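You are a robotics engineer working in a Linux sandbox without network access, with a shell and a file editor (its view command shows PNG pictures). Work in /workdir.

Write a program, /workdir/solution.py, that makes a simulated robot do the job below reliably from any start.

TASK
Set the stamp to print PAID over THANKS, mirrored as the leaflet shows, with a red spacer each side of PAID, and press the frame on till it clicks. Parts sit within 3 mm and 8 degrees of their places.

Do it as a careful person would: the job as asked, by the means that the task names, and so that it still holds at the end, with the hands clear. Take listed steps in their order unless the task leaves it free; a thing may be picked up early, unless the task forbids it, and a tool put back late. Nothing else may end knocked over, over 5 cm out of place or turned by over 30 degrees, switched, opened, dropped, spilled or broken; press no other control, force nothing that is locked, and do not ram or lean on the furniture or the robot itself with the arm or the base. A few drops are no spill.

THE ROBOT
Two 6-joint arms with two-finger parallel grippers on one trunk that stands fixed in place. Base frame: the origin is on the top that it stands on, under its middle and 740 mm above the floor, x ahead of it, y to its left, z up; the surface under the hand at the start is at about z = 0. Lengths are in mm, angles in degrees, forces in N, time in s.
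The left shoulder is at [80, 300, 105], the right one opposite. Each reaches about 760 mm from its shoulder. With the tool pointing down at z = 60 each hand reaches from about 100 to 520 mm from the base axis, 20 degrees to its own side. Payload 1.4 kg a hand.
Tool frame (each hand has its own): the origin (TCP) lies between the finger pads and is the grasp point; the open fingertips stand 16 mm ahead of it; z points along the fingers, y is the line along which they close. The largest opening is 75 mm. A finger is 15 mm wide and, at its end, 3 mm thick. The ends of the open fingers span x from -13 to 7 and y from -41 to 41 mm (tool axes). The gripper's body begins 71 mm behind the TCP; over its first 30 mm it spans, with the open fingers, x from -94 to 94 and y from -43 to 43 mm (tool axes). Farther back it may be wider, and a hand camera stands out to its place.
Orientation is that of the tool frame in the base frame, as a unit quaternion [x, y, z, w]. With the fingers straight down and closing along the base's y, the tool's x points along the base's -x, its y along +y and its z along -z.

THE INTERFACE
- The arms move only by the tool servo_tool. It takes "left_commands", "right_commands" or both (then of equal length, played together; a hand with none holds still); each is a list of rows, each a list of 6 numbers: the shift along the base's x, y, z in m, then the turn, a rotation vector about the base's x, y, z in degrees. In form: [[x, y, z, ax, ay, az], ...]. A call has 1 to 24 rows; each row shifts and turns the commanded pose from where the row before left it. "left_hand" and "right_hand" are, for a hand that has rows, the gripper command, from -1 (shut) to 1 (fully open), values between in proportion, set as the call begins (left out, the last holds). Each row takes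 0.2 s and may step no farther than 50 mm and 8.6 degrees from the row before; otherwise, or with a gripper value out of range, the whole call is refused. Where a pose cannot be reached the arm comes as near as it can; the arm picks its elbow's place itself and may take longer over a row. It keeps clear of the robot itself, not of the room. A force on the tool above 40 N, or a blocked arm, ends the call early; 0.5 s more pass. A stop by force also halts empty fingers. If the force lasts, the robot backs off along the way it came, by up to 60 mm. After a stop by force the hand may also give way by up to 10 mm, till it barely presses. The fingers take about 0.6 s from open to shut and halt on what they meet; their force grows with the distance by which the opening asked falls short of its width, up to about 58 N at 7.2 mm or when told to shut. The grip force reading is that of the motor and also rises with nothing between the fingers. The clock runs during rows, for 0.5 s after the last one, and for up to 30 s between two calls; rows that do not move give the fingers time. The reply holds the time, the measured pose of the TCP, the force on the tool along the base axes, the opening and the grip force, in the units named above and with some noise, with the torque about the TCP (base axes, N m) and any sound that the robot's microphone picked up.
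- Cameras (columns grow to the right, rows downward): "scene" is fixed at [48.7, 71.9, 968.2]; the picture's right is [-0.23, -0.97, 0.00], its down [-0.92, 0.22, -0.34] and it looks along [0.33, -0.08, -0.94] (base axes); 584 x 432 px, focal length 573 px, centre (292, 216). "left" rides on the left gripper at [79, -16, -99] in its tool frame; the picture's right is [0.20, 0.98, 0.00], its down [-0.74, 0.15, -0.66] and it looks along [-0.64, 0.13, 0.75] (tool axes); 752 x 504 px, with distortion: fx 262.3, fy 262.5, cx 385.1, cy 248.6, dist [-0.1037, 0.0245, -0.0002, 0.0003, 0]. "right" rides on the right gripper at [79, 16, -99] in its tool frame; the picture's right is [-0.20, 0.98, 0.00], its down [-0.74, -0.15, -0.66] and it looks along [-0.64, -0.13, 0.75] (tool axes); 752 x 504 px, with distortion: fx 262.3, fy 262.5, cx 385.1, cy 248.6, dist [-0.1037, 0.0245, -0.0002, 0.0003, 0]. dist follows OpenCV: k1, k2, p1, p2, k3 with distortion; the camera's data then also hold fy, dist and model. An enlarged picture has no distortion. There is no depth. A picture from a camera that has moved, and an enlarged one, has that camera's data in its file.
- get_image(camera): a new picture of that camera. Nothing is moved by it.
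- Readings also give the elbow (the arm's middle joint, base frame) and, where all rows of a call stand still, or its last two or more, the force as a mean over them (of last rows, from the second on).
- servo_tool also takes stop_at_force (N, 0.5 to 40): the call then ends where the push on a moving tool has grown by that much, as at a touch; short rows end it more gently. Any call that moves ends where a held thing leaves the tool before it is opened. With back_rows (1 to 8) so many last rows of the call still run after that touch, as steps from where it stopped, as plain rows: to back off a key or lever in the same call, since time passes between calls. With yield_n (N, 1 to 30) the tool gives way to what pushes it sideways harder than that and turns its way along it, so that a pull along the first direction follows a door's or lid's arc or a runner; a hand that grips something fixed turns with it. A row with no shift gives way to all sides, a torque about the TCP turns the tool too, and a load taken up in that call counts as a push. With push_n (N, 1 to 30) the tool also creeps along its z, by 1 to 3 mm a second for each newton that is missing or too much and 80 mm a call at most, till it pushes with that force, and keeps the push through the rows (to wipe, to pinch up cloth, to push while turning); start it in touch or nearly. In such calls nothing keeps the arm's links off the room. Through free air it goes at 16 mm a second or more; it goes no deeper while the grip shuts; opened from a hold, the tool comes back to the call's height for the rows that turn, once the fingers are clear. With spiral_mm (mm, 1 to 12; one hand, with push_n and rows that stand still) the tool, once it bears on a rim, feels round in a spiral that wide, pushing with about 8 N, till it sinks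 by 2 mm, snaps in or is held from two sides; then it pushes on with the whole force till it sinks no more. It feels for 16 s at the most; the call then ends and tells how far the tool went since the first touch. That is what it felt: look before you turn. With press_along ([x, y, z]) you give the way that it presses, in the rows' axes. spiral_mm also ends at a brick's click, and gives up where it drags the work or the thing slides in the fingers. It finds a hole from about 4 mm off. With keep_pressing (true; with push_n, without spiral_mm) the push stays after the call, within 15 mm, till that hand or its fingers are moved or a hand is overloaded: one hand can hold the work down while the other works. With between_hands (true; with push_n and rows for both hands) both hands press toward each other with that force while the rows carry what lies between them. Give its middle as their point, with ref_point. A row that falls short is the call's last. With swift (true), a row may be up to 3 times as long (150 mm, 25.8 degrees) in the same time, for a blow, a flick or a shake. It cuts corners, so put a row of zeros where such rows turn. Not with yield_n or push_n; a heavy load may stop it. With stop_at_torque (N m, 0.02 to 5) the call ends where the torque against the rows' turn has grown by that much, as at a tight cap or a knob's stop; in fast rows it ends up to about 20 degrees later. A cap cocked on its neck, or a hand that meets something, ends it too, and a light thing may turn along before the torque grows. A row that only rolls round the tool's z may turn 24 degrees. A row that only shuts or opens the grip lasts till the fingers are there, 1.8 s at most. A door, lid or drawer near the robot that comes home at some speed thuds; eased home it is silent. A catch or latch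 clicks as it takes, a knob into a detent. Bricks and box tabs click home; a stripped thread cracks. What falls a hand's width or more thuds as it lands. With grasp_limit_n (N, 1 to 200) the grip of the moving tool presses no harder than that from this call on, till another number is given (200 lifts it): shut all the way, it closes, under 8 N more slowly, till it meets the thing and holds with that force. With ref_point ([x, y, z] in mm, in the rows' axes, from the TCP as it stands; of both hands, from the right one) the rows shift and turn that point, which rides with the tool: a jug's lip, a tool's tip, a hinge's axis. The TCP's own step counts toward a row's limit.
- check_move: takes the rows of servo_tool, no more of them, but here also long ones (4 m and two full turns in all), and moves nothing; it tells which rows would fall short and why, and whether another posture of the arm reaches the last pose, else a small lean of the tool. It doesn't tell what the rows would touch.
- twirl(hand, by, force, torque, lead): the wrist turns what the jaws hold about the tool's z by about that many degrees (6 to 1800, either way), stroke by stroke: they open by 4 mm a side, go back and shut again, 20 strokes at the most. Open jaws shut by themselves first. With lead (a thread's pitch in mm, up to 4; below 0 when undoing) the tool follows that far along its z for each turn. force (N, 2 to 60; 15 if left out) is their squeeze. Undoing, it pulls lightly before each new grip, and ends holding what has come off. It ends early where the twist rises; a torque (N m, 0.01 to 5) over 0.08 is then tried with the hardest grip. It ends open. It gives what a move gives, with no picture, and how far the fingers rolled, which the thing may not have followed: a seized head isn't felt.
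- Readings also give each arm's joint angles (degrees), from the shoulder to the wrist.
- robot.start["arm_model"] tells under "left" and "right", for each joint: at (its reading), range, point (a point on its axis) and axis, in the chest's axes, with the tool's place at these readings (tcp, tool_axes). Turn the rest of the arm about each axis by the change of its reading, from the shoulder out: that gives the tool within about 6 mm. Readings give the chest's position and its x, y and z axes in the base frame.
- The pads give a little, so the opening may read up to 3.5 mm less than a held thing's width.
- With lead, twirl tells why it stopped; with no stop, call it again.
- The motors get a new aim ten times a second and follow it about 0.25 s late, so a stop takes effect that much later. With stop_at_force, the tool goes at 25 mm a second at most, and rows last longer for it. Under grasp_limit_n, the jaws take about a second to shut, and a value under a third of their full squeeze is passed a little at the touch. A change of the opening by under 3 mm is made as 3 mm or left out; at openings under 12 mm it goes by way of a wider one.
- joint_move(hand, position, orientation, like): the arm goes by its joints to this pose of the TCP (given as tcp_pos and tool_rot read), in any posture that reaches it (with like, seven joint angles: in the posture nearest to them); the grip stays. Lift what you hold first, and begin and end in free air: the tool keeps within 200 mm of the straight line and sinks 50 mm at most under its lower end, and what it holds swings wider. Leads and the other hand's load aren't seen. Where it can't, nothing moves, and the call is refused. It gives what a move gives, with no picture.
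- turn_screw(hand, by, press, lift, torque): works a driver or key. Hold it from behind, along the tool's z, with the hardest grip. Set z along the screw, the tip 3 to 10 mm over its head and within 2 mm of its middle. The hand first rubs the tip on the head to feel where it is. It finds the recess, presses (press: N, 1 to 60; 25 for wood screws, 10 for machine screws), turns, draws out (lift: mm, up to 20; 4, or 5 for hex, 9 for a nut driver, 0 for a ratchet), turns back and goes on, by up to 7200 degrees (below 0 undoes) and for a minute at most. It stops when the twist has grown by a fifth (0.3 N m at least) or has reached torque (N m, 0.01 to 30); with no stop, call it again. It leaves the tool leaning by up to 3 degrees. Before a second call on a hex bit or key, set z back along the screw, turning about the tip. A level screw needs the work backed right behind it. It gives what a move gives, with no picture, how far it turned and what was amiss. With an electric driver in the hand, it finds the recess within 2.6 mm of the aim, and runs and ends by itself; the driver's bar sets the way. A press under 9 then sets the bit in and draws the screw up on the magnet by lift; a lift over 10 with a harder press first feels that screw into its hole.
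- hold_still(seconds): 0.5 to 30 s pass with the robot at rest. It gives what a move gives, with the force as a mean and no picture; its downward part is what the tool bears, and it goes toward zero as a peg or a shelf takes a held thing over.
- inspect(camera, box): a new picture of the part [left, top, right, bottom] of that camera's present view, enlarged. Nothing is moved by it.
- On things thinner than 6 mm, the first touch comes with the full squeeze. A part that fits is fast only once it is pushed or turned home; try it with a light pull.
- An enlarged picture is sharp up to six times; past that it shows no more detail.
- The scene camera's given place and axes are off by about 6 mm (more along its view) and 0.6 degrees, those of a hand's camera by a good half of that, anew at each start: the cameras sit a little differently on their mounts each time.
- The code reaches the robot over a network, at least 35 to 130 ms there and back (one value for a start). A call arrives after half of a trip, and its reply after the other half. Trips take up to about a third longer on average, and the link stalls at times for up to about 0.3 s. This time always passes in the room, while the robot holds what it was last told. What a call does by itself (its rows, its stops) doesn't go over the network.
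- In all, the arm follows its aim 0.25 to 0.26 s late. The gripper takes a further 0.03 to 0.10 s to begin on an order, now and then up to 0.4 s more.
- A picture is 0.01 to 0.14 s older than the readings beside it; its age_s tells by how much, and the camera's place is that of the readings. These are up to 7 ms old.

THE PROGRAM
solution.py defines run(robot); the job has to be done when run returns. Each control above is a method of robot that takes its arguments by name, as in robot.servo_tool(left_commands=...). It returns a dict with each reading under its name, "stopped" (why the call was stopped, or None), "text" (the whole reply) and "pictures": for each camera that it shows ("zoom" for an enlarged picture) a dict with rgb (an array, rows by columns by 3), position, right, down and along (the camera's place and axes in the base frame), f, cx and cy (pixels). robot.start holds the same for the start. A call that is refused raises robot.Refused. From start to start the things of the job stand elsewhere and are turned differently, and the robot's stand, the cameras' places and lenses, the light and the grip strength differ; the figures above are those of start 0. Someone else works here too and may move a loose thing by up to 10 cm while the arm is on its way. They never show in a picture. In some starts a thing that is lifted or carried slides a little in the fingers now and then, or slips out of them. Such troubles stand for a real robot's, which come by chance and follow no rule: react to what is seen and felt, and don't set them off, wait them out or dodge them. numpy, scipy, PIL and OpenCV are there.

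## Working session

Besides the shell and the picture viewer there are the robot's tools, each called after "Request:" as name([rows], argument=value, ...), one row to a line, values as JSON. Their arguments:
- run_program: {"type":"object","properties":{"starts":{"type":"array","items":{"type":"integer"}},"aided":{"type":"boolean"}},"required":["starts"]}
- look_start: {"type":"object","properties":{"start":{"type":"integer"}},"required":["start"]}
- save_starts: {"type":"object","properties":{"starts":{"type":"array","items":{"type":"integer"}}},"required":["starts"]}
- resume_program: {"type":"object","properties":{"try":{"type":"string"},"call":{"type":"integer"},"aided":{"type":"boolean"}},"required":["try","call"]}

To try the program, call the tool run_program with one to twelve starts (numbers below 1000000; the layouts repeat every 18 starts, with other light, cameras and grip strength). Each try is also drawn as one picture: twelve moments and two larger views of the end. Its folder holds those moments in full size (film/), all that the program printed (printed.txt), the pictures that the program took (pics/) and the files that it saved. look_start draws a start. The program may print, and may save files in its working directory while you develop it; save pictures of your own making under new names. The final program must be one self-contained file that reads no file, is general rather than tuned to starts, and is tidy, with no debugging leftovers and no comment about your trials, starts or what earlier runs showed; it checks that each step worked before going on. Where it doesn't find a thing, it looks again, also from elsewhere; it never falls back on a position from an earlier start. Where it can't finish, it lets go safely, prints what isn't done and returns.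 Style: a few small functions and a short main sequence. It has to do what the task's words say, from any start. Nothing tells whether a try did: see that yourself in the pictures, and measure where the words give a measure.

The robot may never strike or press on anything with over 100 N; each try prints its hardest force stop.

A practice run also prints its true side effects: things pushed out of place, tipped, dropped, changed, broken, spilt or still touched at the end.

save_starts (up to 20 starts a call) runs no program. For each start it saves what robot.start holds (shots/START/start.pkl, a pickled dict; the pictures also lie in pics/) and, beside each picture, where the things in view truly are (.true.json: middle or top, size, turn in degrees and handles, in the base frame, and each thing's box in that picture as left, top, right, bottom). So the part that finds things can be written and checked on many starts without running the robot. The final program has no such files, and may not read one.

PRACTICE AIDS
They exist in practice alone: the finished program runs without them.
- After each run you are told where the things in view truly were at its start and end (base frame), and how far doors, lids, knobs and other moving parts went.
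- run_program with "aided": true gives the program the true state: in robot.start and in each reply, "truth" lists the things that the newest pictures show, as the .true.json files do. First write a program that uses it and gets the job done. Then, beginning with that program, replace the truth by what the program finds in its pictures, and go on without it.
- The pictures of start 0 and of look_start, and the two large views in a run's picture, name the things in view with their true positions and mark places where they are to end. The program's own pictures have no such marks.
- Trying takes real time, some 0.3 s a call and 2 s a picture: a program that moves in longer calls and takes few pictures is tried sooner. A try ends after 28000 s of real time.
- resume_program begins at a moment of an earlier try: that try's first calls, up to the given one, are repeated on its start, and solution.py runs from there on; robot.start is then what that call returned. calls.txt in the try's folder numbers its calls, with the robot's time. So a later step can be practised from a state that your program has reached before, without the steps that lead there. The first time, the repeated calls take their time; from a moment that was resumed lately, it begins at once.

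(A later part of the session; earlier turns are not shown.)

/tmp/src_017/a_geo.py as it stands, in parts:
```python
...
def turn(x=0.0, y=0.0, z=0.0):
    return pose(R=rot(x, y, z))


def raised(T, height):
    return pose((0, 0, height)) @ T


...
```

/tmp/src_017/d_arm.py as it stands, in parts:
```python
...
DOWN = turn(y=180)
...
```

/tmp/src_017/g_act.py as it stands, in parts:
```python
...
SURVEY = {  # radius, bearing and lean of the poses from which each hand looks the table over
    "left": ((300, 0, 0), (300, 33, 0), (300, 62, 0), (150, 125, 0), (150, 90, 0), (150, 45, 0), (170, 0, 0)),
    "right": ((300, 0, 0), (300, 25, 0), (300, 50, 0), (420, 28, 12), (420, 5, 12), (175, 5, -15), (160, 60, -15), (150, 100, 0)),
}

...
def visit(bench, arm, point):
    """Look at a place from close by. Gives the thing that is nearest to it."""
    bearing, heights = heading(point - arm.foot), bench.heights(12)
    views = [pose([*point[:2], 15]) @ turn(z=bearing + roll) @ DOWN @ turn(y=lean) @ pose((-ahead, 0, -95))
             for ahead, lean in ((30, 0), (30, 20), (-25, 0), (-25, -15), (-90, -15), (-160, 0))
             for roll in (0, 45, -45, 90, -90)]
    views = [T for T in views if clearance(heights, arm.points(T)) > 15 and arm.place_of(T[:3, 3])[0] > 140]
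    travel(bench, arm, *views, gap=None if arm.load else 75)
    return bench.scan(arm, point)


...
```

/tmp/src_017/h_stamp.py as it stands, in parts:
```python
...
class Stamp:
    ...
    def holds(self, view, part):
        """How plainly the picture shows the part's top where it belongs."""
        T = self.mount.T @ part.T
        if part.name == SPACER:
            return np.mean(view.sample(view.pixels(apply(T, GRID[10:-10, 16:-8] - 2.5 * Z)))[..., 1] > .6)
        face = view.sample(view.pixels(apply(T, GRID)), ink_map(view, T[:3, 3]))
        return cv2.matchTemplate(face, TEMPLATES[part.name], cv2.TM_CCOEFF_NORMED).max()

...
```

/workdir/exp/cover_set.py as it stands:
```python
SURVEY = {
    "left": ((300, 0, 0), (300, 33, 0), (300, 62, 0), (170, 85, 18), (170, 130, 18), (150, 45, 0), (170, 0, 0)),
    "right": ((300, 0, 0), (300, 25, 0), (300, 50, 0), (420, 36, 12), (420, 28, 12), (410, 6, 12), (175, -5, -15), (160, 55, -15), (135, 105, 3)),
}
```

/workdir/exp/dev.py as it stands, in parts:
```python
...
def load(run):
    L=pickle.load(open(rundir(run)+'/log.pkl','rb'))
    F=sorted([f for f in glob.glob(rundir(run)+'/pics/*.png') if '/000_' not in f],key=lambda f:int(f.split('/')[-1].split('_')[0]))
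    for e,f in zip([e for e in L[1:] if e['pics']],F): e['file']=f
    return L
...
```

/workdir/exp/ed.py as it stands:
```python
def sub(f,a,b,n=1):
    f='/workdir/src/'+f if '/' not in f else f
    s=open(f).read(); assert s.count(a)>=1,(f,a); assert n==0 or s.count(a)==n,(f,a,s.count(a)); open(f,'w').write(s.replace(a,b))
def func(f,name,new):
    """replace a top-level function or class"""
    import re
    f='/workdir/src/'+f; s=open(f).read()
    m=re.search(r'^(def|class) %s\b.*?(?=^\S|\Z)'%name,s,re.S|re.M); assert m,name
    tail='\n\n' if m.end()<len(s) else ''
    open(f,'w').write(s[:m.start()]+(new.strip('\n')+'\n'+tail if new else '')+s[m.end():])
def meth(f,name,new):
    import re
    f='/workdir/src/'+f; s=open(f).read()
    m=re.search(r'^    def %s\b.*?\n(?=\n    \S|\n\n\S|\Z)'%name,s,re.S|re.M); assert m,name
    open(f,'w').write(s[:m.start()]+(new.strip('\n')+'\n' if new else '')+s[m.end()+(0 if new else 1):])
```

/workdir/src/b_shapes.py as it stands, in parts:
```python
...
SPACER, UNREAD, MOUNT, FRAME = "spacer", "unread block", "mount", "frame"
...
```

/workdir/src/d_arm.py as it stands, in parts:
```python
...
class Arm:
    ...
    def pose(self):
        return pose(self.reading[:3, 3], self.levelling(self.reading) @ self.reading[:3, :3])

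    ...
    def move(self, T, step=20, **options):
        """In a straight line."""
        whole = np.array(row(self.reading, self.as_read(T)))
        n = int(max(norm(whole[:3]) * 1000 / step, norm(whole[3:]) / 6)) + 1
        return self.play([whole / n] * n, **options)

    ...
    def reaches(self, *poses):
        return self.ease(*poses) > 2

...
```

```bash
cd /workdir/exp && python - <<'E'
from dev import *
import collections
keys=collections.Counter(); snd=[]
for d in sorted(glob.glob('/workdir/runs/01[5-7]_start*')):
    L=pickle.load(open(d+'/log.pkl','rb'))
    for e in L:
        keys.update(e.keys())
        if any(w in e.get('text','') for w in ('thud','click','sound','heard')): snd.append((d[-10:],e['n'],[l for l in e['text'].splitlines() if any(w in l for w in ('thud','click','sound','heard'))],{k:v for k,v in e.items() if 'sound' in k or 'heard' in k}))
print(keys); print(snd[:8])
E
cat ../runs/017_start9/dbg.txt | head -60
```

```text
Counter({'stopped': 8456, 'text': 8456, 'truth': 8456, 'kind': 8456, 'args': 8456, 'n': 8456, 'pics': 8456, 'clock': 3660, 'left_tcp_pos': 3660, 'left_tool_rot': 3660, 'left_ft_force': 3660, 'left_wrist_torque': 3660, 'left_finger_gap': 3660, 'left_finger_force': 3660, 'left_joint angles': 3660, 'left_elbow': 3660, 'right_tcp_pos': 3660, 'right_tool_rot': 3660, 'right_ft_force': 3660, 'right_wrist_torque': 3660, 'right_finger_gap': 3660, 'right_finger_force': 3660, 'right_joint angles': 3660, 'right_elbow': 3660, 'chest position': 3660, 'chest axes': 3660, 'notes': 2893, "left joints allow a turn about the tool's z of": 2536, 'every row is in reach': 1420, "right joints allow a turn about the tool's z of": 1112, 'left_mean force': 894, 'right_mean force': 894, 'taken': 562, 'left hand would fall short': 339, 'right hand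 would fall short': 144, 'stops so far': 57, '5.88 times; it has an f, cx and cy of its own': 54, 'hardest press of base, trunk or arm so far': 53, '5.91 times; it has an f, cx and cy of its own': 47, '5.85 times; it has an f, cx and cy of its own': 42, '5.86 times; it has an f, cx and cy of its own': 40, '5.93 times; it has an f, cx and cy of its own': 38, '2.59 times; it has an f, cx and cy of its own': 36, '2.58 times; it has an f, cx and cy of its own': 32, '5.77 times; it has an f, cx and cy of its own': 31, '5.89 times; it has an f, cx and cy of its own': 30, '5.90 times; it has an f, cx and cy of its own': 30, '5.83 times; it has an f, cx and cy of its own': 28, '5.84 times; it has an f, cx and cy of its own': 28, '5.69 times; it has an f, cx and cy of its own': 26, '2.80 times; it has an f, cx and cy of its own': 24, '4.94 times; it has an f, cx and cy of its own': 20, '5.70 times; it has an f, cx and cy of its own': 19, '2.08 times; it has an f, cx and cy of its own': 19, '2.57 times; it has an f, cx and cy of its own': 18, '2.76 times; it has an f, cx and cy of its own': 18, '2.03 times; it has an f, cx and cy of its own': 17, '5.92 times; it has an f, cx and cy of its own': 17, 'left hand out of reach, approached as far as the arm can': 16, '2.12 times; it has an f, cx and cy of its own': 15, '4.97 times; it has an f, cx and cy of its own': 15, '5.73 times; it has an f, cx and cy of its own': 14, '5.87 times; it has an f, cx and cy of its own': 14, '5.78 times; it has an f, cx and cy of its own': 14, '5.65 times; it has an f, cx and cy of its own': 14, '4.90 times; it has an f, cx and cy of its own': 13, '2.43 times; it has an f, cx and cy of its own': 13, '2.07 times; it has an f, cx and cy of its own': 13, '2.02 times; it has an f, cx and cy of its own': 13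, 'arm_model': 12, '4.93 times; it has an f, cx and cy of its own': 12, '5.75 times; it has an f, cx and cy of its own': 12, '4.91 times; it has an f, cx and cy of its own': 12, '2.22 times; it has an f, cx and cy of its own': 12, '5.71 times; it has an f, cx and cy of its own': 12, '2.17 times; it has an f, cx and cy of its own': 12, '5.64 times; it has an f, cx and cy of its own': 12, '5.82 times; it has an f, cx and cy of its own': 11, '5.81 times; it has an f, cx and cy of its own': 11, '2.83 times; it has an f, cx and cy of its own': 11, '5.45 times; it has an f, cx and cy of its own': 11, '5.66 times; it has an f, cx and cy of its own': 11, '5.74 times; it has an f, cx and cy of its own': 11, '5.51 times; it has an f, cx and cy of its own': 11, '2.13 times; it has an f, cx and cy of its own': 11, '2.19 times; it has an f, cx and cy of its own': 11, '2.15 times; it has an f, cx and cy of its own': 11, '1.70 times; it has an f, cx and cy of its own': 11, '5.62 times; it has an f, cx and cy of its own': 10, '2.16 times; it has an f, cx and cy of its own': 10, '5.72 times; it has an f, cx and cy of its own': 10, 'right hand out of reach, approached as far as the arm can': 10, '3.68 times; it has an f, cx and cy of its own': 10, '3.64 times; it has an f, cx and cy of its own': 10, '5.76 times; it has an f, cx and cy of its own': 10, '2.14 times; it has an f, cx and cy of its own': 10, '3.62 times; it has an f, cx and cy of its own': 10, '2.18 times; it has an f, cx and cy of its own': 10, '2.06 times; it has an f, cx and cy of its own': 10, '1.74 times; it has an f, cx and cy of its own': 10, '3.84 times; it has an f, cx and cy of its own': 9, '5.37 times; it has an f, cx and cy of its own': 9, '3.73 times; it has an f, cx and cy of its own': 9, '5.60 times; it has an f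, cx and cy of its own': 9, '2.21 times; it has an f, cx and cy of its own': 9, '5.80 times; it has an f, cx and cy of its own': 9, '2.31 times; it has an f, cx and cy of its own': 9, '3.63 times; it has an f, cx and cy of its own': 8, '4.92 times; it has an f, cx and cy of its own': 8, '4.46 times; it has an f, cx and cy of its own': 8, '5.33 times; it has an f, cx and cy of its own': 8, '5.58 times; it has an f, cx and cy of its own': 8, '5.79 times; it has an f, cx and cy of its own': 8, '2.82 times; it has an f, cx and cy of its own': 8, '3.66 times; it has an f, cx and cy of its own': 8, '4.85 times; it has an f, cx and cy of its own': 8, '1.99 times; it has an f, cx and cy of its own': 8, '3.67 times; it has an f, cx and cy of its own': 8, '5.04 times; it has an f, cx and cy of its own': 8, '2.92 times; it has an f, cx and cy of its own': 8, '5.63 times; it has an f, cx and cy of its own': 8, '2.20 times; it has an f, cx and cy of its own': 8, '2.01 times; it has an f, cx and cy of its own': 8, '2.29 times; it has an f, cx and cy of its own': 8, '5.17 times; it has an f, cx and cy of its own': 7, '5.25 times; it has an f, cx and cy of its own': 7, '5.02 times; it has an f, cx and cy of its own': 7, '2.61 times; it has an f, cx and cy of its own': 7, '4.68 times; it has an f, cx and cy of its own': 7, '2.42 times; it has an f, cx and cy of its own': 7, '2.27 times; it has an f, cx and cy of its own': 7, '2.34 times; it has an f, cx and cy of its own': 7, '2.79 times; it has an f, cx and cy of its own': 7, '1.96 times; it has an f, cx and cy of its own': 7, '4.87 times; it has an f, cx and cy of its own': 7, '2.25 times; it has an f, cx and cy of its own': 7, '2.11 times; it has an f, cx and cy of its own': 7, '3.88 times; it has an f, cx and cy of its own': 7, '5.23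 times; it has an f, cx and cy of its own': 7, '5.43 times; it has an f, cx and cy of its own': 7, '4.51 times; it has an f, cx and cy of its own': 7, '5.59 times; it has an f, cx and cy of its own': 7, '2.64 times; it has an f, cx and cy of its own': 7, '2.47 times; it has an f, cx and cy of its own': 7, '5.31 times; it has an f, cx and cy of its own': 7, '1.80 times; it has an f, cx and cy of its own': 6, '3.76 times; it has an f, cx and cy of its own': 6, '4.98 times; it has an f, cx and cy of its own': 6, '4.89 times; it has an f, cx and cy of its own': 6, '5.47 times; it has an f, cx and cy of its own': 6, '3.75 times; it has an f, cx and cy of its own': 6, '2.39 times; it has an f, cx and cy of its own': 6, '2.49 times; it has an f, cx and cy of its own': 6, '4.84 times; it has an f, cx and cy of its own': 6, '2.77 times; it has an f, cx and cy of its own': 6, '4.50 times; it has an f, cx and cy of its own': 6, '5.57 times; it has an f, cx and cy of its own': 6, '2.09 times; it has an f, cx and cy of its own': 6, '4.81 times; it has an f, cx and cy of its own': 6, '3.55 times; it has an f, cx and cy of its own': 6, '3.58 times; it has an f, cx and cy of its own': 6, '4.83 times; it has an f, cx and cy of its own': 6, '3.56 times; it has an f, cx and cy of its own': 6, '3.57 times; it has an f, cx and cy of its own': 6, '1.69 times; it has an f, cx and cy of its own': 6, '2.05 times; it has an f, cx and cy of its own': 6, '5.44 times; it has an f, cx and cy of its own': 6, '3.60 times; it has an f, cx and cy of its own': 6, '2.40 times; it has an f, cx and cy of its own': 6, '5.52 times; it has an f, cx and cy of its own': 6, '4.77 times; it has an f, cx and cy of its own': 6, '5.40 times; it has an f, cx and cy of its own': 6, '3.65 times; it has an f, cx and cy of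 its own': 6, '5.50 times; it has an f, cx and cy of its own': 6, '2.62 times; it has an f, cx and cy of its own': 6, '2.10 times; it has an f, cx and cy of its own': 6, '1.84 times; it has an f, cx and cy of its own': 6, '1.88 times; it has an f, cx and cy of its own': 6, '1.83 times; it has an f, cx and cy of its own': 6, '2.46 times; it has an f, cx and cy of its own': 6, '2.45 times; it has an f, cx and cy of its own': 6, '5.09 times; it has an f, cx and cy of its own': 5, '4.95 times; it has an f, cx and cy of its own': 5, '5.05 times; it has an f, cx and cy of its own': 5, '5.15 times; it has an f, cx and cy of its own': 5, '5.55 times; it has an f, cx and cy of its own': 5, '4.76 times; it has an f, cx and cy of its own': 5, '5.24 times; it has an f, cx and cy of its own': 5, '4.99 times; it has an f, cx and cy of its own': 5, '5.39 times; it has an f, cx and cy of its own': 5, '1.86 times; it has an f, cx and cy of its own': 5, '4.74 times; it has an f, cx and cy of its own': 5, '5.68 times; it has an f, cx and cy of its own': 5, '2.74 times; it has an f, cx and cy of its own': 5, '3.70 times; it has an f, cx and cy of its own': 5, '4.66 times; it has an f, cx and cy of its own': 5, '2.37 times; it has an f, cx and cy of its own': 5, '4.00 times; it has an f, cx and cy of its own': 5, '2.81 times; it has an f, cx and cy of its own': 5, '5.11 times; it has an f, cx and cy of its own': 5, '5.48 times; it has an f, cx and cy of its own': 5, '5.34 times; it has an f, cx and cy of its own': 5, '5.46 times; it has an f, cx and cy of its own': 5, '2.51 times; it has an f, cx and cy of its own': 5, '4.72 times; it has an f, cx and cy of its own': 5, '1.87 times; it has an f, cx and cy of its own': 5, '2.70 times; it has an f, cx and cy of its own': 5, '1.76 times; it has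 an f, cx and cy of its own': 5, '2.00 times; it has an f, cx and cy of its own': 5, '5.56 times; it has an f, cx and cy of its own': 5, '5.29 times; it has an f, cx and cy of its own': 5, '5.07 times; it has an f, cx and cy of its own': 4, '4.62 times; it has an f, cx and cy of its own': 4, '3.95 times; it has an f, cx and cy of its own': 4, '1.55 times; it has an f, cx and cy of its own': 4, '3.54 times; it has an f, cx and cy of its own': 4, '1.54 times; it has an f, cx and cy of its own': 4, '3.78 times; it has an f, cx and cy of its own': 4, '5.54 times; it has an f, cx and cy of its own': 4, '5.26 times; it has an f, cx and cy of its own': 4, '5.32 times; it has an f, cx and cy of its own': 4, '5.38 times; it has an f, cx and cy of its own': 4, '2.41 times; it has an f, cx and cy of its own': 4, '1.91 times; it has an f, cx and cy of its own': 4, '5.00 times; it has an f, cx and cy of its own': 4, '4.88 times; it has an f, cx and cy of its own': 4, '4.65 times; it has an f, cx and cy of its own': 4, '4.15 times; it has an f, cx and cy of its own': 4, '1.92 times; it has an f, cx and cy of its own': 4, '5.01 times; it has an f, cx and cy of its own': 4, '2.67 times; it has an f, cx and cy of its own': 4, '5.35 times; it has an f, cx and cy of its own': 4, '4.07 times; it has an f, cx and cy of its own': 4, '2.60 times; it has an f, cx and cy of its own': 4, '4.79 times; it has an f, cx and cy of its own': 4, '1.75 times; it has an f, cx and cy of its own': 4, '1.57 times; it has an f, cx and cy of its own': 4, '5.12 times; it has an f, cx and cy of its own': 4, '4.56 times; it has an f, cx and cy of its own': 4, '2.88 times; it has an f, cx and cy of its own': 4, '5.13 times; it has an f, cx and cy of its own': 4, '2.32 times; it has an f, cx and cy of its own': 4,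 '1.77 times; it has an f, cx and cy of its own': 4, '5.16 times; it has an f, cx and cy of its own': 4, '5.41 times; it has an f, cx and cy of its own': 4, '3.61 times; it has an f, cx and cy of its own': 4, '2.36 times; it has an f, cx and cy of its own': 4, '2.75 times; it has an f, cx and cy of its own': 4, '2.52 times; it has an f, cx and cy of its own': 4, '2.24 times; it has an f, cx and cy of its own': 4, '3.71 times; it has an f, cx and cy of its own': 4, '2.48 times; it has an f, cx and cy of its own': 4, '4.86 times; it has an f, cx and cy of its own': 4, '2.72 times; it has an f, cx and cy of its own': 4, '1.68 times; it has an f, cx and cy of its own': 4, '1.73 times; it has an f, cx and cy of its own': 4, '1.82 times; it has an f, cx and cy of its own': 4, '2.28 times; it has an f, cx and cy of its own': 4, '3.82 times; it has an f, cx and cy of its own': 4, '2.54 times; it has an f, cx and cy of its own': 4, '3.83 times; it has an f, cx and cy of its own': 3, '4.17 times; it has an f, cx and cy of its own': 3, '3.69 times; it has an f, cx and cy of its own': 3, '1.61 times; it has an f, cx and cy of its own': 3, '5.36 times; it has an f, cx and cy of its own': 3, '4.82 times; it has an f, cx and cy of its own': 3, '3.49 times; it has an f, cx and cy of its own': 3, '4.31 times; it has an f, cx and cy of its own': 3, '4.24 times; it has an f, cx and cy of its own': 3, '5.22 times; it has an f, cx and cy of its own': 3, '4.26 times; it has an f, cx and cy of its own': 3, '4.64 times; it has an f, cx and cy of its own': 3, '4.80 times; it has an f, cx and cy of its own': 3, '3.59 times; it has an f, cx and cy of its own': 3, '2.89 times; it has an f, cx and cy of its own': 3, '1.97 times; it has an f, cx and cy of its own': 3, '4.69 times; it has an f, cx and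 cy of its own': 3, '4.45 times; it has an f, cx and cy of its own': 3, '4.22 times; it has an f, cx and cy of its own': 3, '1.56 times; it has an f, cx and cy of its own': 3, '3.90 times; it has an f, cx and cy of its own': 3, '3.77 times; it has an f, cx and cy of its own': 3, '1.65 times; it has an f, cx and cy of its own': 3, '4.41 times; it has an f, cx and cy of its own': 3, '4.32 times; it has an f, cx and cy of its own': 3, '3.48 times; it has an f, cx and cy of its own': 3, '5.03 times; it has an f, cx and cy of its own': 3, '3.53 times; it has an f, cx and cy of its own': 3, '4.96 times; it has an f, cx and cy of its own': 3, '3.89 times; it has an f, cx and cy of its own': 3, '1.60 times; it has an f, cx and cy of its own': 3, '3.93 times; it has an f, cx and cy of its own': 3, '2.38 times; it has an f, cx and cy of its own': 3, '5.49 times; it has an f, cx and cy of its own': 3, '4.47 times; it has an f, cx and cy of its own': 3, '4.12 times; it has an f, cx and cy of its own': 3, '5.08 times; it has an f, cx and cy of its own': 3, '3.81 times; it has an f, cx and cy of its own': 3, '2.55 times; it has an f, cx and cy of its own': 3, '2.26 times; it has an f, cx and cy of its own': 3, '3.06 times; it has an f, cx and cy of its own': 3, '2.30 times; it has an f, cx and cy of its own': 3, '3.94 times; it has an f, cx and cy of its own': 3, '2.87 times; it has an f, cx and cy of its own': 3, '4.71 times; it has an f, cx and cy of its own': 3, '1.89 times; it has an f, cx and cy of its own': 3, '3.85 times; it has an f, cx and cy of its own': 3, '2.94 times; it has an f, cx and cy of its own': 3, '2.50 times; it has an f, cx and cy of its own': 3, '2.66 times; it has an f, cx and cy of its own': 3, '3.72 times; it has an f, cx and cy of its own': 3, '3.51 times;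 it has an f, cx and cy of its own': 3, '4.60 times; it has an f, cx and cy of its own': 3, '1.98 times; it has an f, cx and cy of its own': 3, '1.95 times; it has an f, cx and cy of its own': 3, '5.14 times; it has an f, cx and cy of its own': 2, '5.10 times; it has an f, cx and cy of its own': 2, '4.11 times; it has an f, cx and cy of its own': 2, '4.39 times; it has an f, cx and cy of its own': 2, '4.04 times; it has an f, cx and cy of its own': 2, '1.94 times; it has an f, cx and cy of its own': 2, '5.27 times; it has an f, cx and cy of its own': 2, '4.08 times; it has an f, cx and cy of its own': 2, '5.19 times; it has an f, cx and cy of its own': 2, '4.44 times; it has an f, cx and cy of its own': 2, '4.78 times; it has an f, cx and cy of its own': 2, '4.06 times; it has an f, cx and cy of its own': 2, '3.47 times; it has an f, cx and cy of its own': 2, '3.14 times; it has an f, cx and cy of its own': 2, '3.31 times; it has an f, cx and cy of its own': 2, '3.35 times; it has an f, cx and cy of its own': 2, '3.42 times; it has an f, cx and cy of its own': 2, '3.00 times; it has an f, cx and cy of its own': 2, '4.63 times; it has an f, cx and cy of its own': 2, '4.67 times; it has an f, cx and cy of its own': 2, '5.61 times; it has an f, cx and cy of its own': 2, '4.75 times; it has an f, cx and cy of its own': 2, '1.62 times; it has an f, cx and cy of its own': 2, '1.53 times; it has an f, cx and cy of its own': 2, '5.18 times; it has an f, cx and cy of its own': 2, '2.69 times; it has an f, cx and cy of its own': 2, '2.65 times; it has an f, cx and cy of its own': 2, '5.21 times; it has an f, cx and cy of its own': 2, '4.55 times; it has an f, cx and cy of its own': 2, '5.42 times; it has an f, cx and cy of its own': 2, '2.44 times; it has an f, cx and cy of its own':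 2, '1.59 times; it has an f, cx and cy of its own': 2, '4.48 times; it has an f, cx and cy of its own': 2, '4.73 times; it has an f, cx and cy of its own': 2, '4.29 times; it has an f, cx and cy of its own': 2, '2.23 times; it has an f, cx and cy of its own': 2, '1.64 times; it has an f, cx and cy of its own': 2, '4.49 times; it has an f, cx and cy of its own': 2, '2.73 times; it has an f, cx and cy of its own': 2, '2.53 times; it has an f, cx and cy of its own': 2, '4.61 times; it has an f, cx and cy of its own': 2, '1.81 times; it has an f, cx and cy of its own': 2, '2.63 times; it has an f, cx and cy of its own': 2, '2.85 times; it has an f, cx and cy of its own': 2, '3.86 times; it has an f, cx and cy of its own': 2, '2.04 times; it has an f, cx and cy of its own': 2, '5.67 times; it has an f, cx and cy of its own': 2, '1.67 times; it has an f, cx and cy of its own': 2, '4.70 times; it has an f, cx and cy of its own': 2, '2.68 times; it has an f, cx and cy of its own': 2, '3.74 times; it has an f, cx and cy of its own': 2, '4.28 times; it has an f, cx and cy of its own': 2, '3.92 times; it has an f, cx and cy of its own': 2, '2.33 times; it has an f, cx and cy of its own': 2, '2.84 times; it has an f, cx and cy of its own': 2, '4.40 times; it has an f, cx and cy of its own': 2, '2.78 times; it has an f, cx and cy of its own': 2, '4.18 times; it has an f, cx and cy of its own': 2, '1.46 times; it has an f, cx and cy of its own': 2, '3.97 times; it has an f, cx and cy of its own': 2, '5.28 times; it has an f, cx and cy of its own': 2, '1.93 times; it has an f, cx and cy of its own': 2, '4.21 times; it has an f, cx and cy of its own': 1, '3.38 times; it has an f, cx and cy of its own': 1, '4.37 times; it has an f, cx and cy of its own': 1, '1.50 times; it has an f, cx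 and cy of its own': 1, '3.80 times; it has an f, cx and cy of its own': 1, '2.98 times; it has an f, cx and cy of its own': 1, '1.58 times; it has an f, cx and cy of its own': 1, '3.36 times; it has an f, cx and cy of its own': 1, '2.96 times; it has an f, cx and cy of its own': 1, '3.12 times; it has an f, cx and cy of its own': 1, '3.03 times; it has an f, cx and cy of its own': 1, '2.95 times; it has an f, cx and cy of its own': 1, '3.40 times; it has an f, cx and cy of its own': 1, 'the left forearm leant on something, up to 6 N': 1, '3.98 times; it has an f, cx and cy of its own': 1, 'the left forearm leant on something, up to 17 N': 1, 'stopped in row 6 (left hand)': 1, '4.33 times; it has an f, cx and cy of its own': 1, '1.52 times; it has an f, cx and cy of its own': 1, '4.13 times; it has an f, cx and cy of its own': 1, '4.19 times; it has an f, cx and cy of its own': 1, '4.57 times; it has an f, cx and cy of its own': 1, '5.53 times; it has an f, cx and cy of its own': 1, '2.35 times; it has an f, cx and cy of its own': 1, '4.52 times; it has an f, cx and cy of its own': 1, '4.30 times; it has an f, cx and cy of its own': 1, 'stopped in row 1 (left hand)': 1, '4.43 times; it has an f, cx and cy of its own': 1, '4.38 times; it has an f, cx and cy of its own': 1, 'stopped in row 10 (left hand)': 1, '3.13 times; it has an f, cx and cy of its own': 1, '1.78 times; it has an f, cx and cy of its own': 1, '4.54 times; it has an f, cx and cy of its own': 1, 'stopped in row 3 (left hand)': 1, '3.43 times; it has an f, cx and cy of its own': 1, '3.18 times; it has an f, cx and cy of its own': 1, '4.53 times; it has an f, cx and cy of its own': 1, '1.48 times; it has an f, cx and cy of its own': 1, '3.87 times; it has an f, cx and cy of its own': 1, '3.96 times; it has an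 f, cx and cy of its own': 1, '4.59 times; it has an f, cx and cy of its own': 1, '4.35 times; it has an f, cx and cy of its own': 1, '2.90 times; it has an f, cx and cy of its own': 1, '2.93 times; it has an f, cx and cy of its own': 1, '1.90 times; it has an f, cx and cy of its own': 1, '3.16 times; it has an f, cx and cy of its own': 1, '3.21 times; it has an f, cx and cy of its own': 1, '3.07 times; it has an f, cx and cy of its own': 1, '3.08 times; it has an f, cx and cy of its own': 1, '1.85 times; it has an f, cx and cy of its own': 1, 'stopped in row 4 (left hand)': 1, 'the left forearm leant on something, up to 44 N': 1, 'stopped in row 16 (left hand)': 1, '5.94 times; it has an f, cx and cy of its own': 1, '3.91 times; it has an f, cx and cy of its own': 1, '4.14 times; it has an f, cx and cy of its own': 1, '1.63 times; it has an f, cx and cy of its own': 1, '3.15 times; it has an f, cx and cy of its own': 1, '4.58 times; it has an f, cx and cy of its own': 1, '3.52 times; it has an f, cx and cy of its own': 1, '1.79 times; it has an f, cx and cy of its own': 1, '3.01 times; it has an f, cx and cy of its own': 1, '3.20 times; it has an f, cx and cy of its own': 1, '3.41 times; it has an f, cx and cy of its own': 1, '3.22 times; it has an f, cx and cy of its own': 1, '3.32 times; it has an f, cx and cy of its own': 1, '4.03 times; it has an f, cx and cy of its own': 1, '4.01 times; it has an f, cx and cy of its own': 1, 'stopped in row 3 (right hand)': 1, '2.99 times; it has an f, cx and cy of its own': 1, '2.71 times; it has an f, cx and cy of its own': 1, '5.30 times; it has an f, cx and cy of its own': 1, '4.25 times; it has an f, cx and cy of its own': 1, '1.71 times; it has an f, cx and cy of its own': 1, '2.91 times; it has an f, cx and cy of its own': 1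, '4.16 times; it has an f, cx and cy of its own': 1, '4.20 times; it has an f, cx and cy of its own': 1})
[]
95 things A[355, -163, 19] L[316, -74, 19] E[251, -39, 19] spacer[301, -13, 19] A[266, -128, 20] D[125, -69, 12] H[403, -171, 19] frame[435, -50, 13] N[430, 62, 20] P[451, -138, 19] K[285, -168, 19] S[29, -158, 14] spacer[265, 46, 16] T[167, 44, 22] L[303, -94, 21] I[64, 14, 14] None[79, 215, 16] None[312, 232, 16] mount[273, 200, 22] spacer[253, 64, 2]
103 take left spacer 264.0  51.4  18.7 | 1.0
117 load  -2.2  -1.0  -3.5  -0.1  -4.5  -0.1 | True
122 load   0.2   0.0  -0.3  -0.1   2.6  -0.0 | True
125 hover
127 align   0.3  -1.0   1.6  -0.7  -0.1   0.0 |   1.5   0.7   0.3 |
129 align   0.1   0.0  -1.1  -0.1   0.0   0.0 |  -1.7   0.8  -0.3 |
131 down   4.8   0.5   3.1  -0.2  -0.0  -0.0 |   0.4  -0.1   1.4 | 5.47707542416353
133 slide   3.3   0.5   2.0  -0.2  -0.7   0.0 |   1.2   0.8   0.0 | 280.6 187.0  37.2 |
135 slide   3.2   0.4   1.6  -0.3  -1.3   0.1 |   1.1   2.4   0.6 | 280.6 186.6  37.1 |
139 end spacer 1.00
144 take left D 129.5 -62.6  17.5 | 1.0
158 load  -0.6   0.3  -0.9  -0.1   0.6   0.0 | True
163 load   0.3   0.2  -0.4  -0.0   0.4   0.0 | True
166 hover spacer 1.00
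168 align   0.4   0.0   1.7  -0.8  -0.6   0.1 |   1.0  -0.3   0.0 |
170 down   6.0  -0.2   2.0  -0.9  -0.6   0.1 |   0.3   0.0  -0.2 | 3.5746118658064425
172 slide   1.2   0.8  -0.2  -0.6  -0.5   0.1 |   0.5   0.5   0.8 | 281.3 189.4  37.4 |
174 slide   1.1   0.7   0.0  -0.4  -0.7   0.2 |  -0.6   1.8  -1.7 | 281.0 189.5  37.1 |
178 end spacer 1.00 D 0.95
183 take left I  69.9  17.4  15.9 | 1.0
211 load   0.5   0.1  -1.6  -2.3   0.0  -0.1 | True
219 load   0.1   0.1  -0.7   0.0  -0.0   0.0 | True
243 take left I 257.7 330.3  12.7 | 1.0
257 load   0.0   0.0   0.2  -0.1   0.2   0.0 | True
262 load   0.1  -0.0  -0.2  -0.1   0.2   0.0 | True
265 hover spacer 1.00 D 0.93
267 align  -0.1   0.1   1.5  -0.8  -0.4   0.1 |   1.0   0.4   0.4 |
269 down   5.2   0.0   1.9  -0.8  -0.5   0.2 |   0.7  -0.9   1.0 | 2.740055183372583
271 slide   2.3   0.0   0.6  -0.8  -0.4   0.6 |   0.3   0.7  -0.2 | 281.0 190.0  37.2 |
273 slide   0.9  -0.1   0.3  -0.8  -0.5   0.6 |   0.2   1.2  -0.2 | 280.9 189.6  37.2 |
275 slide   0.7  -0.2   0.5  -0.7  -0.9   0.7 |   0.5   1.5  -0.5 | 280.5 189.4  37.4 |
279 end spacer 1.00 D 0.95 I 0.95
285 take right A 267.0 -127.0  19.4 | 1.0
297 load   0.2   0.7  -1.4   0.2  -0.7  -0.3 | True
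304 load   0.7  -0.4   1.0  -0.0   0.6  -0.0 | True
325 take left A 204.0 -82.2  24.7 | 1.0
339 load   0.6   0.7  -2.9   0.0   1.0  -0.0 | True
344 load  -0.7  -0.2   1.0  -0.1  -0.2  -0.0 | True
347 hover spacer 1.00 D 0.97 I 0.97
349 align  -0.6   0.0   1.1  -0.1  -0.9  -0.3 |   0.2  -0.1   0.7 |
351 down   5.0  -0.2   1.7  -0.1  -1.2  -0.4 |  -0.4   0.7   0.9 | 3.4958294905620377
353 slide   2.6   0.3  -0.0   0.0  -1.5  -0.2 |   0.8   0.2   1.5 | 281.0 190.4  37.4 |
355 slide   2.2   0.0   0.8  -0.1  -2.3  -0.2 |   0.2   1.9   0.1 | 280.5 189.6  37.4 |
357 slide   1.8  -0.2   1.3  -0.1  -2.7  -0.1 |   0.2   0.8   1.8 | 280.6 189.7  37.6 |
359 slide   1.4  -0.2   1.9  -0.2  -2.9   0.1 |   1.8   2.2   0.7 | 280.2 189.3  37.2 |
363 end spacer 1.00 D 0.96 I 0.98 A 0.95
370 take right P 450.6 -136.0  19.6 | 1.0
383 load   1.1  -0.5  -1.4   0.1   0.5   0.2 | True
391 load  -0.4  -0.2   0.5  -0.1  -0.1   0.0 | True
413 take left P 202.4 -81.8  23.9 | 1.0
427 load   2.0   0.4  -1.4  -0.1   0.8  -0.1 | True
431 load  -0.4  -0.1   0.6  -0.1  -0.3  -0.0 | True
434 hover spacer 1.00 D 0.97 I 0.97 A 0.94
436 align  -1.6  -1.4   1.5  -0.2  -1.0   0.5 |  -0.3  -0.2   1.2 |
438 align  -2.8  -0.8  -1.7   0.6  -0.4  -0.5 |  -0.3   0.0   0.5 |
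440 down   3.0  -1.0   7.4   0.4  -0.5  -0.6 |  -0.3   0.8   2.9 | 2.294202242032302
442 slide   1.7  -0.0   1.0   0.4  -0.4   0.1 |  -0.2  -0.5   1.8 | 282.4 190.0  35.6 |
444 slide   2.0  -1.2  -0.8   0.6  -0.5  -0.7 |  -0.5   1.4   3.0 | 281.4 190.1  36.9 |
448 end spacer 1.00 D 0.97 I 0.95 A 0.93 P 0.92
```

```bash
cd /workdir/exp && cat > e2.py <<'E'
from ed import *
sub('g_act.py','''    "left": ((300, 0, 0), (300, 33, 0), (300, 62, 0), (150, 125, 0), (150, 90, 0), (150, 45, 0), (170, 0, 0)),
    "right": ((300, 0, 0), (300, 25, 0), (300, 50, 0), (420, 28, 12), (420, 5, 12), (175, 5, -15), (160, 60, -15), (150, 100, 0)),
''','''    "left": ((300, 0, 0), (300, 33, 0), (300, 62, 0), (170, 85, 18), (170, 130, 18), (150, 45, 0), (170, 0, 0)),
    "right": ((300, 0, 0), (300, 25, 0), (300, 50, 0), (425, 37, 12), (420, 22, 12), (410, 3, 12),
              (175, -5, -15), (160, 55, -15), (135, 105, 3)),
''')
func('g_act.py','lift','''
def lift(arm, height):
    while height > 20 and not arm.reaches(raised(arm.pose, height)):
        height -= 5
    goal = raised(arm.pose, height)
    arm.move(goal)
    if goal[2, 3] - arm.pose[2, 3] > 8:
        arm.move(raised(arm.pose, goal[2, 3] - arm.pose[2, 3]))
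''')
sub('g_act.py','''    views = [pose([*point[:2], 15]) @ turn(z=bearing + roll) @ DOWN @ turn(y=lean) @ pose((-ahead, 0, -95))
             for ahead, lean in ((30, 0), (30, 20), (-25, 0), (-25, -15), (-90, -15), (-160, 0))
             for roll in (0, 45, -45, 90, -90)]
''','''    views = [pose([*point[:2], 15]) @ turn(z=bearing + roll) @ DOWN @ turn(y=lean) @ pose((-ahead, 0, -95))
             for ahead, lean in VIEWS[4 * arm.holds(FRAME):] for roll in (0, 45, -45, 90, -90)]
''') if 0 else None
E
python e2.py; grep -n "ahead" ../src/g_act.py
```

```text
58:    views = [pose([*point[:2], 15]) @ turn(z=bearing + roll) @ DOWN @ turn(y=lean) @ pose((-ahead, 0, -95))
59:             for ahead, lean in ((30, 0), (30, 20), (-25, 0), (-25, -15), (-90, -15), (-160, 0))
```

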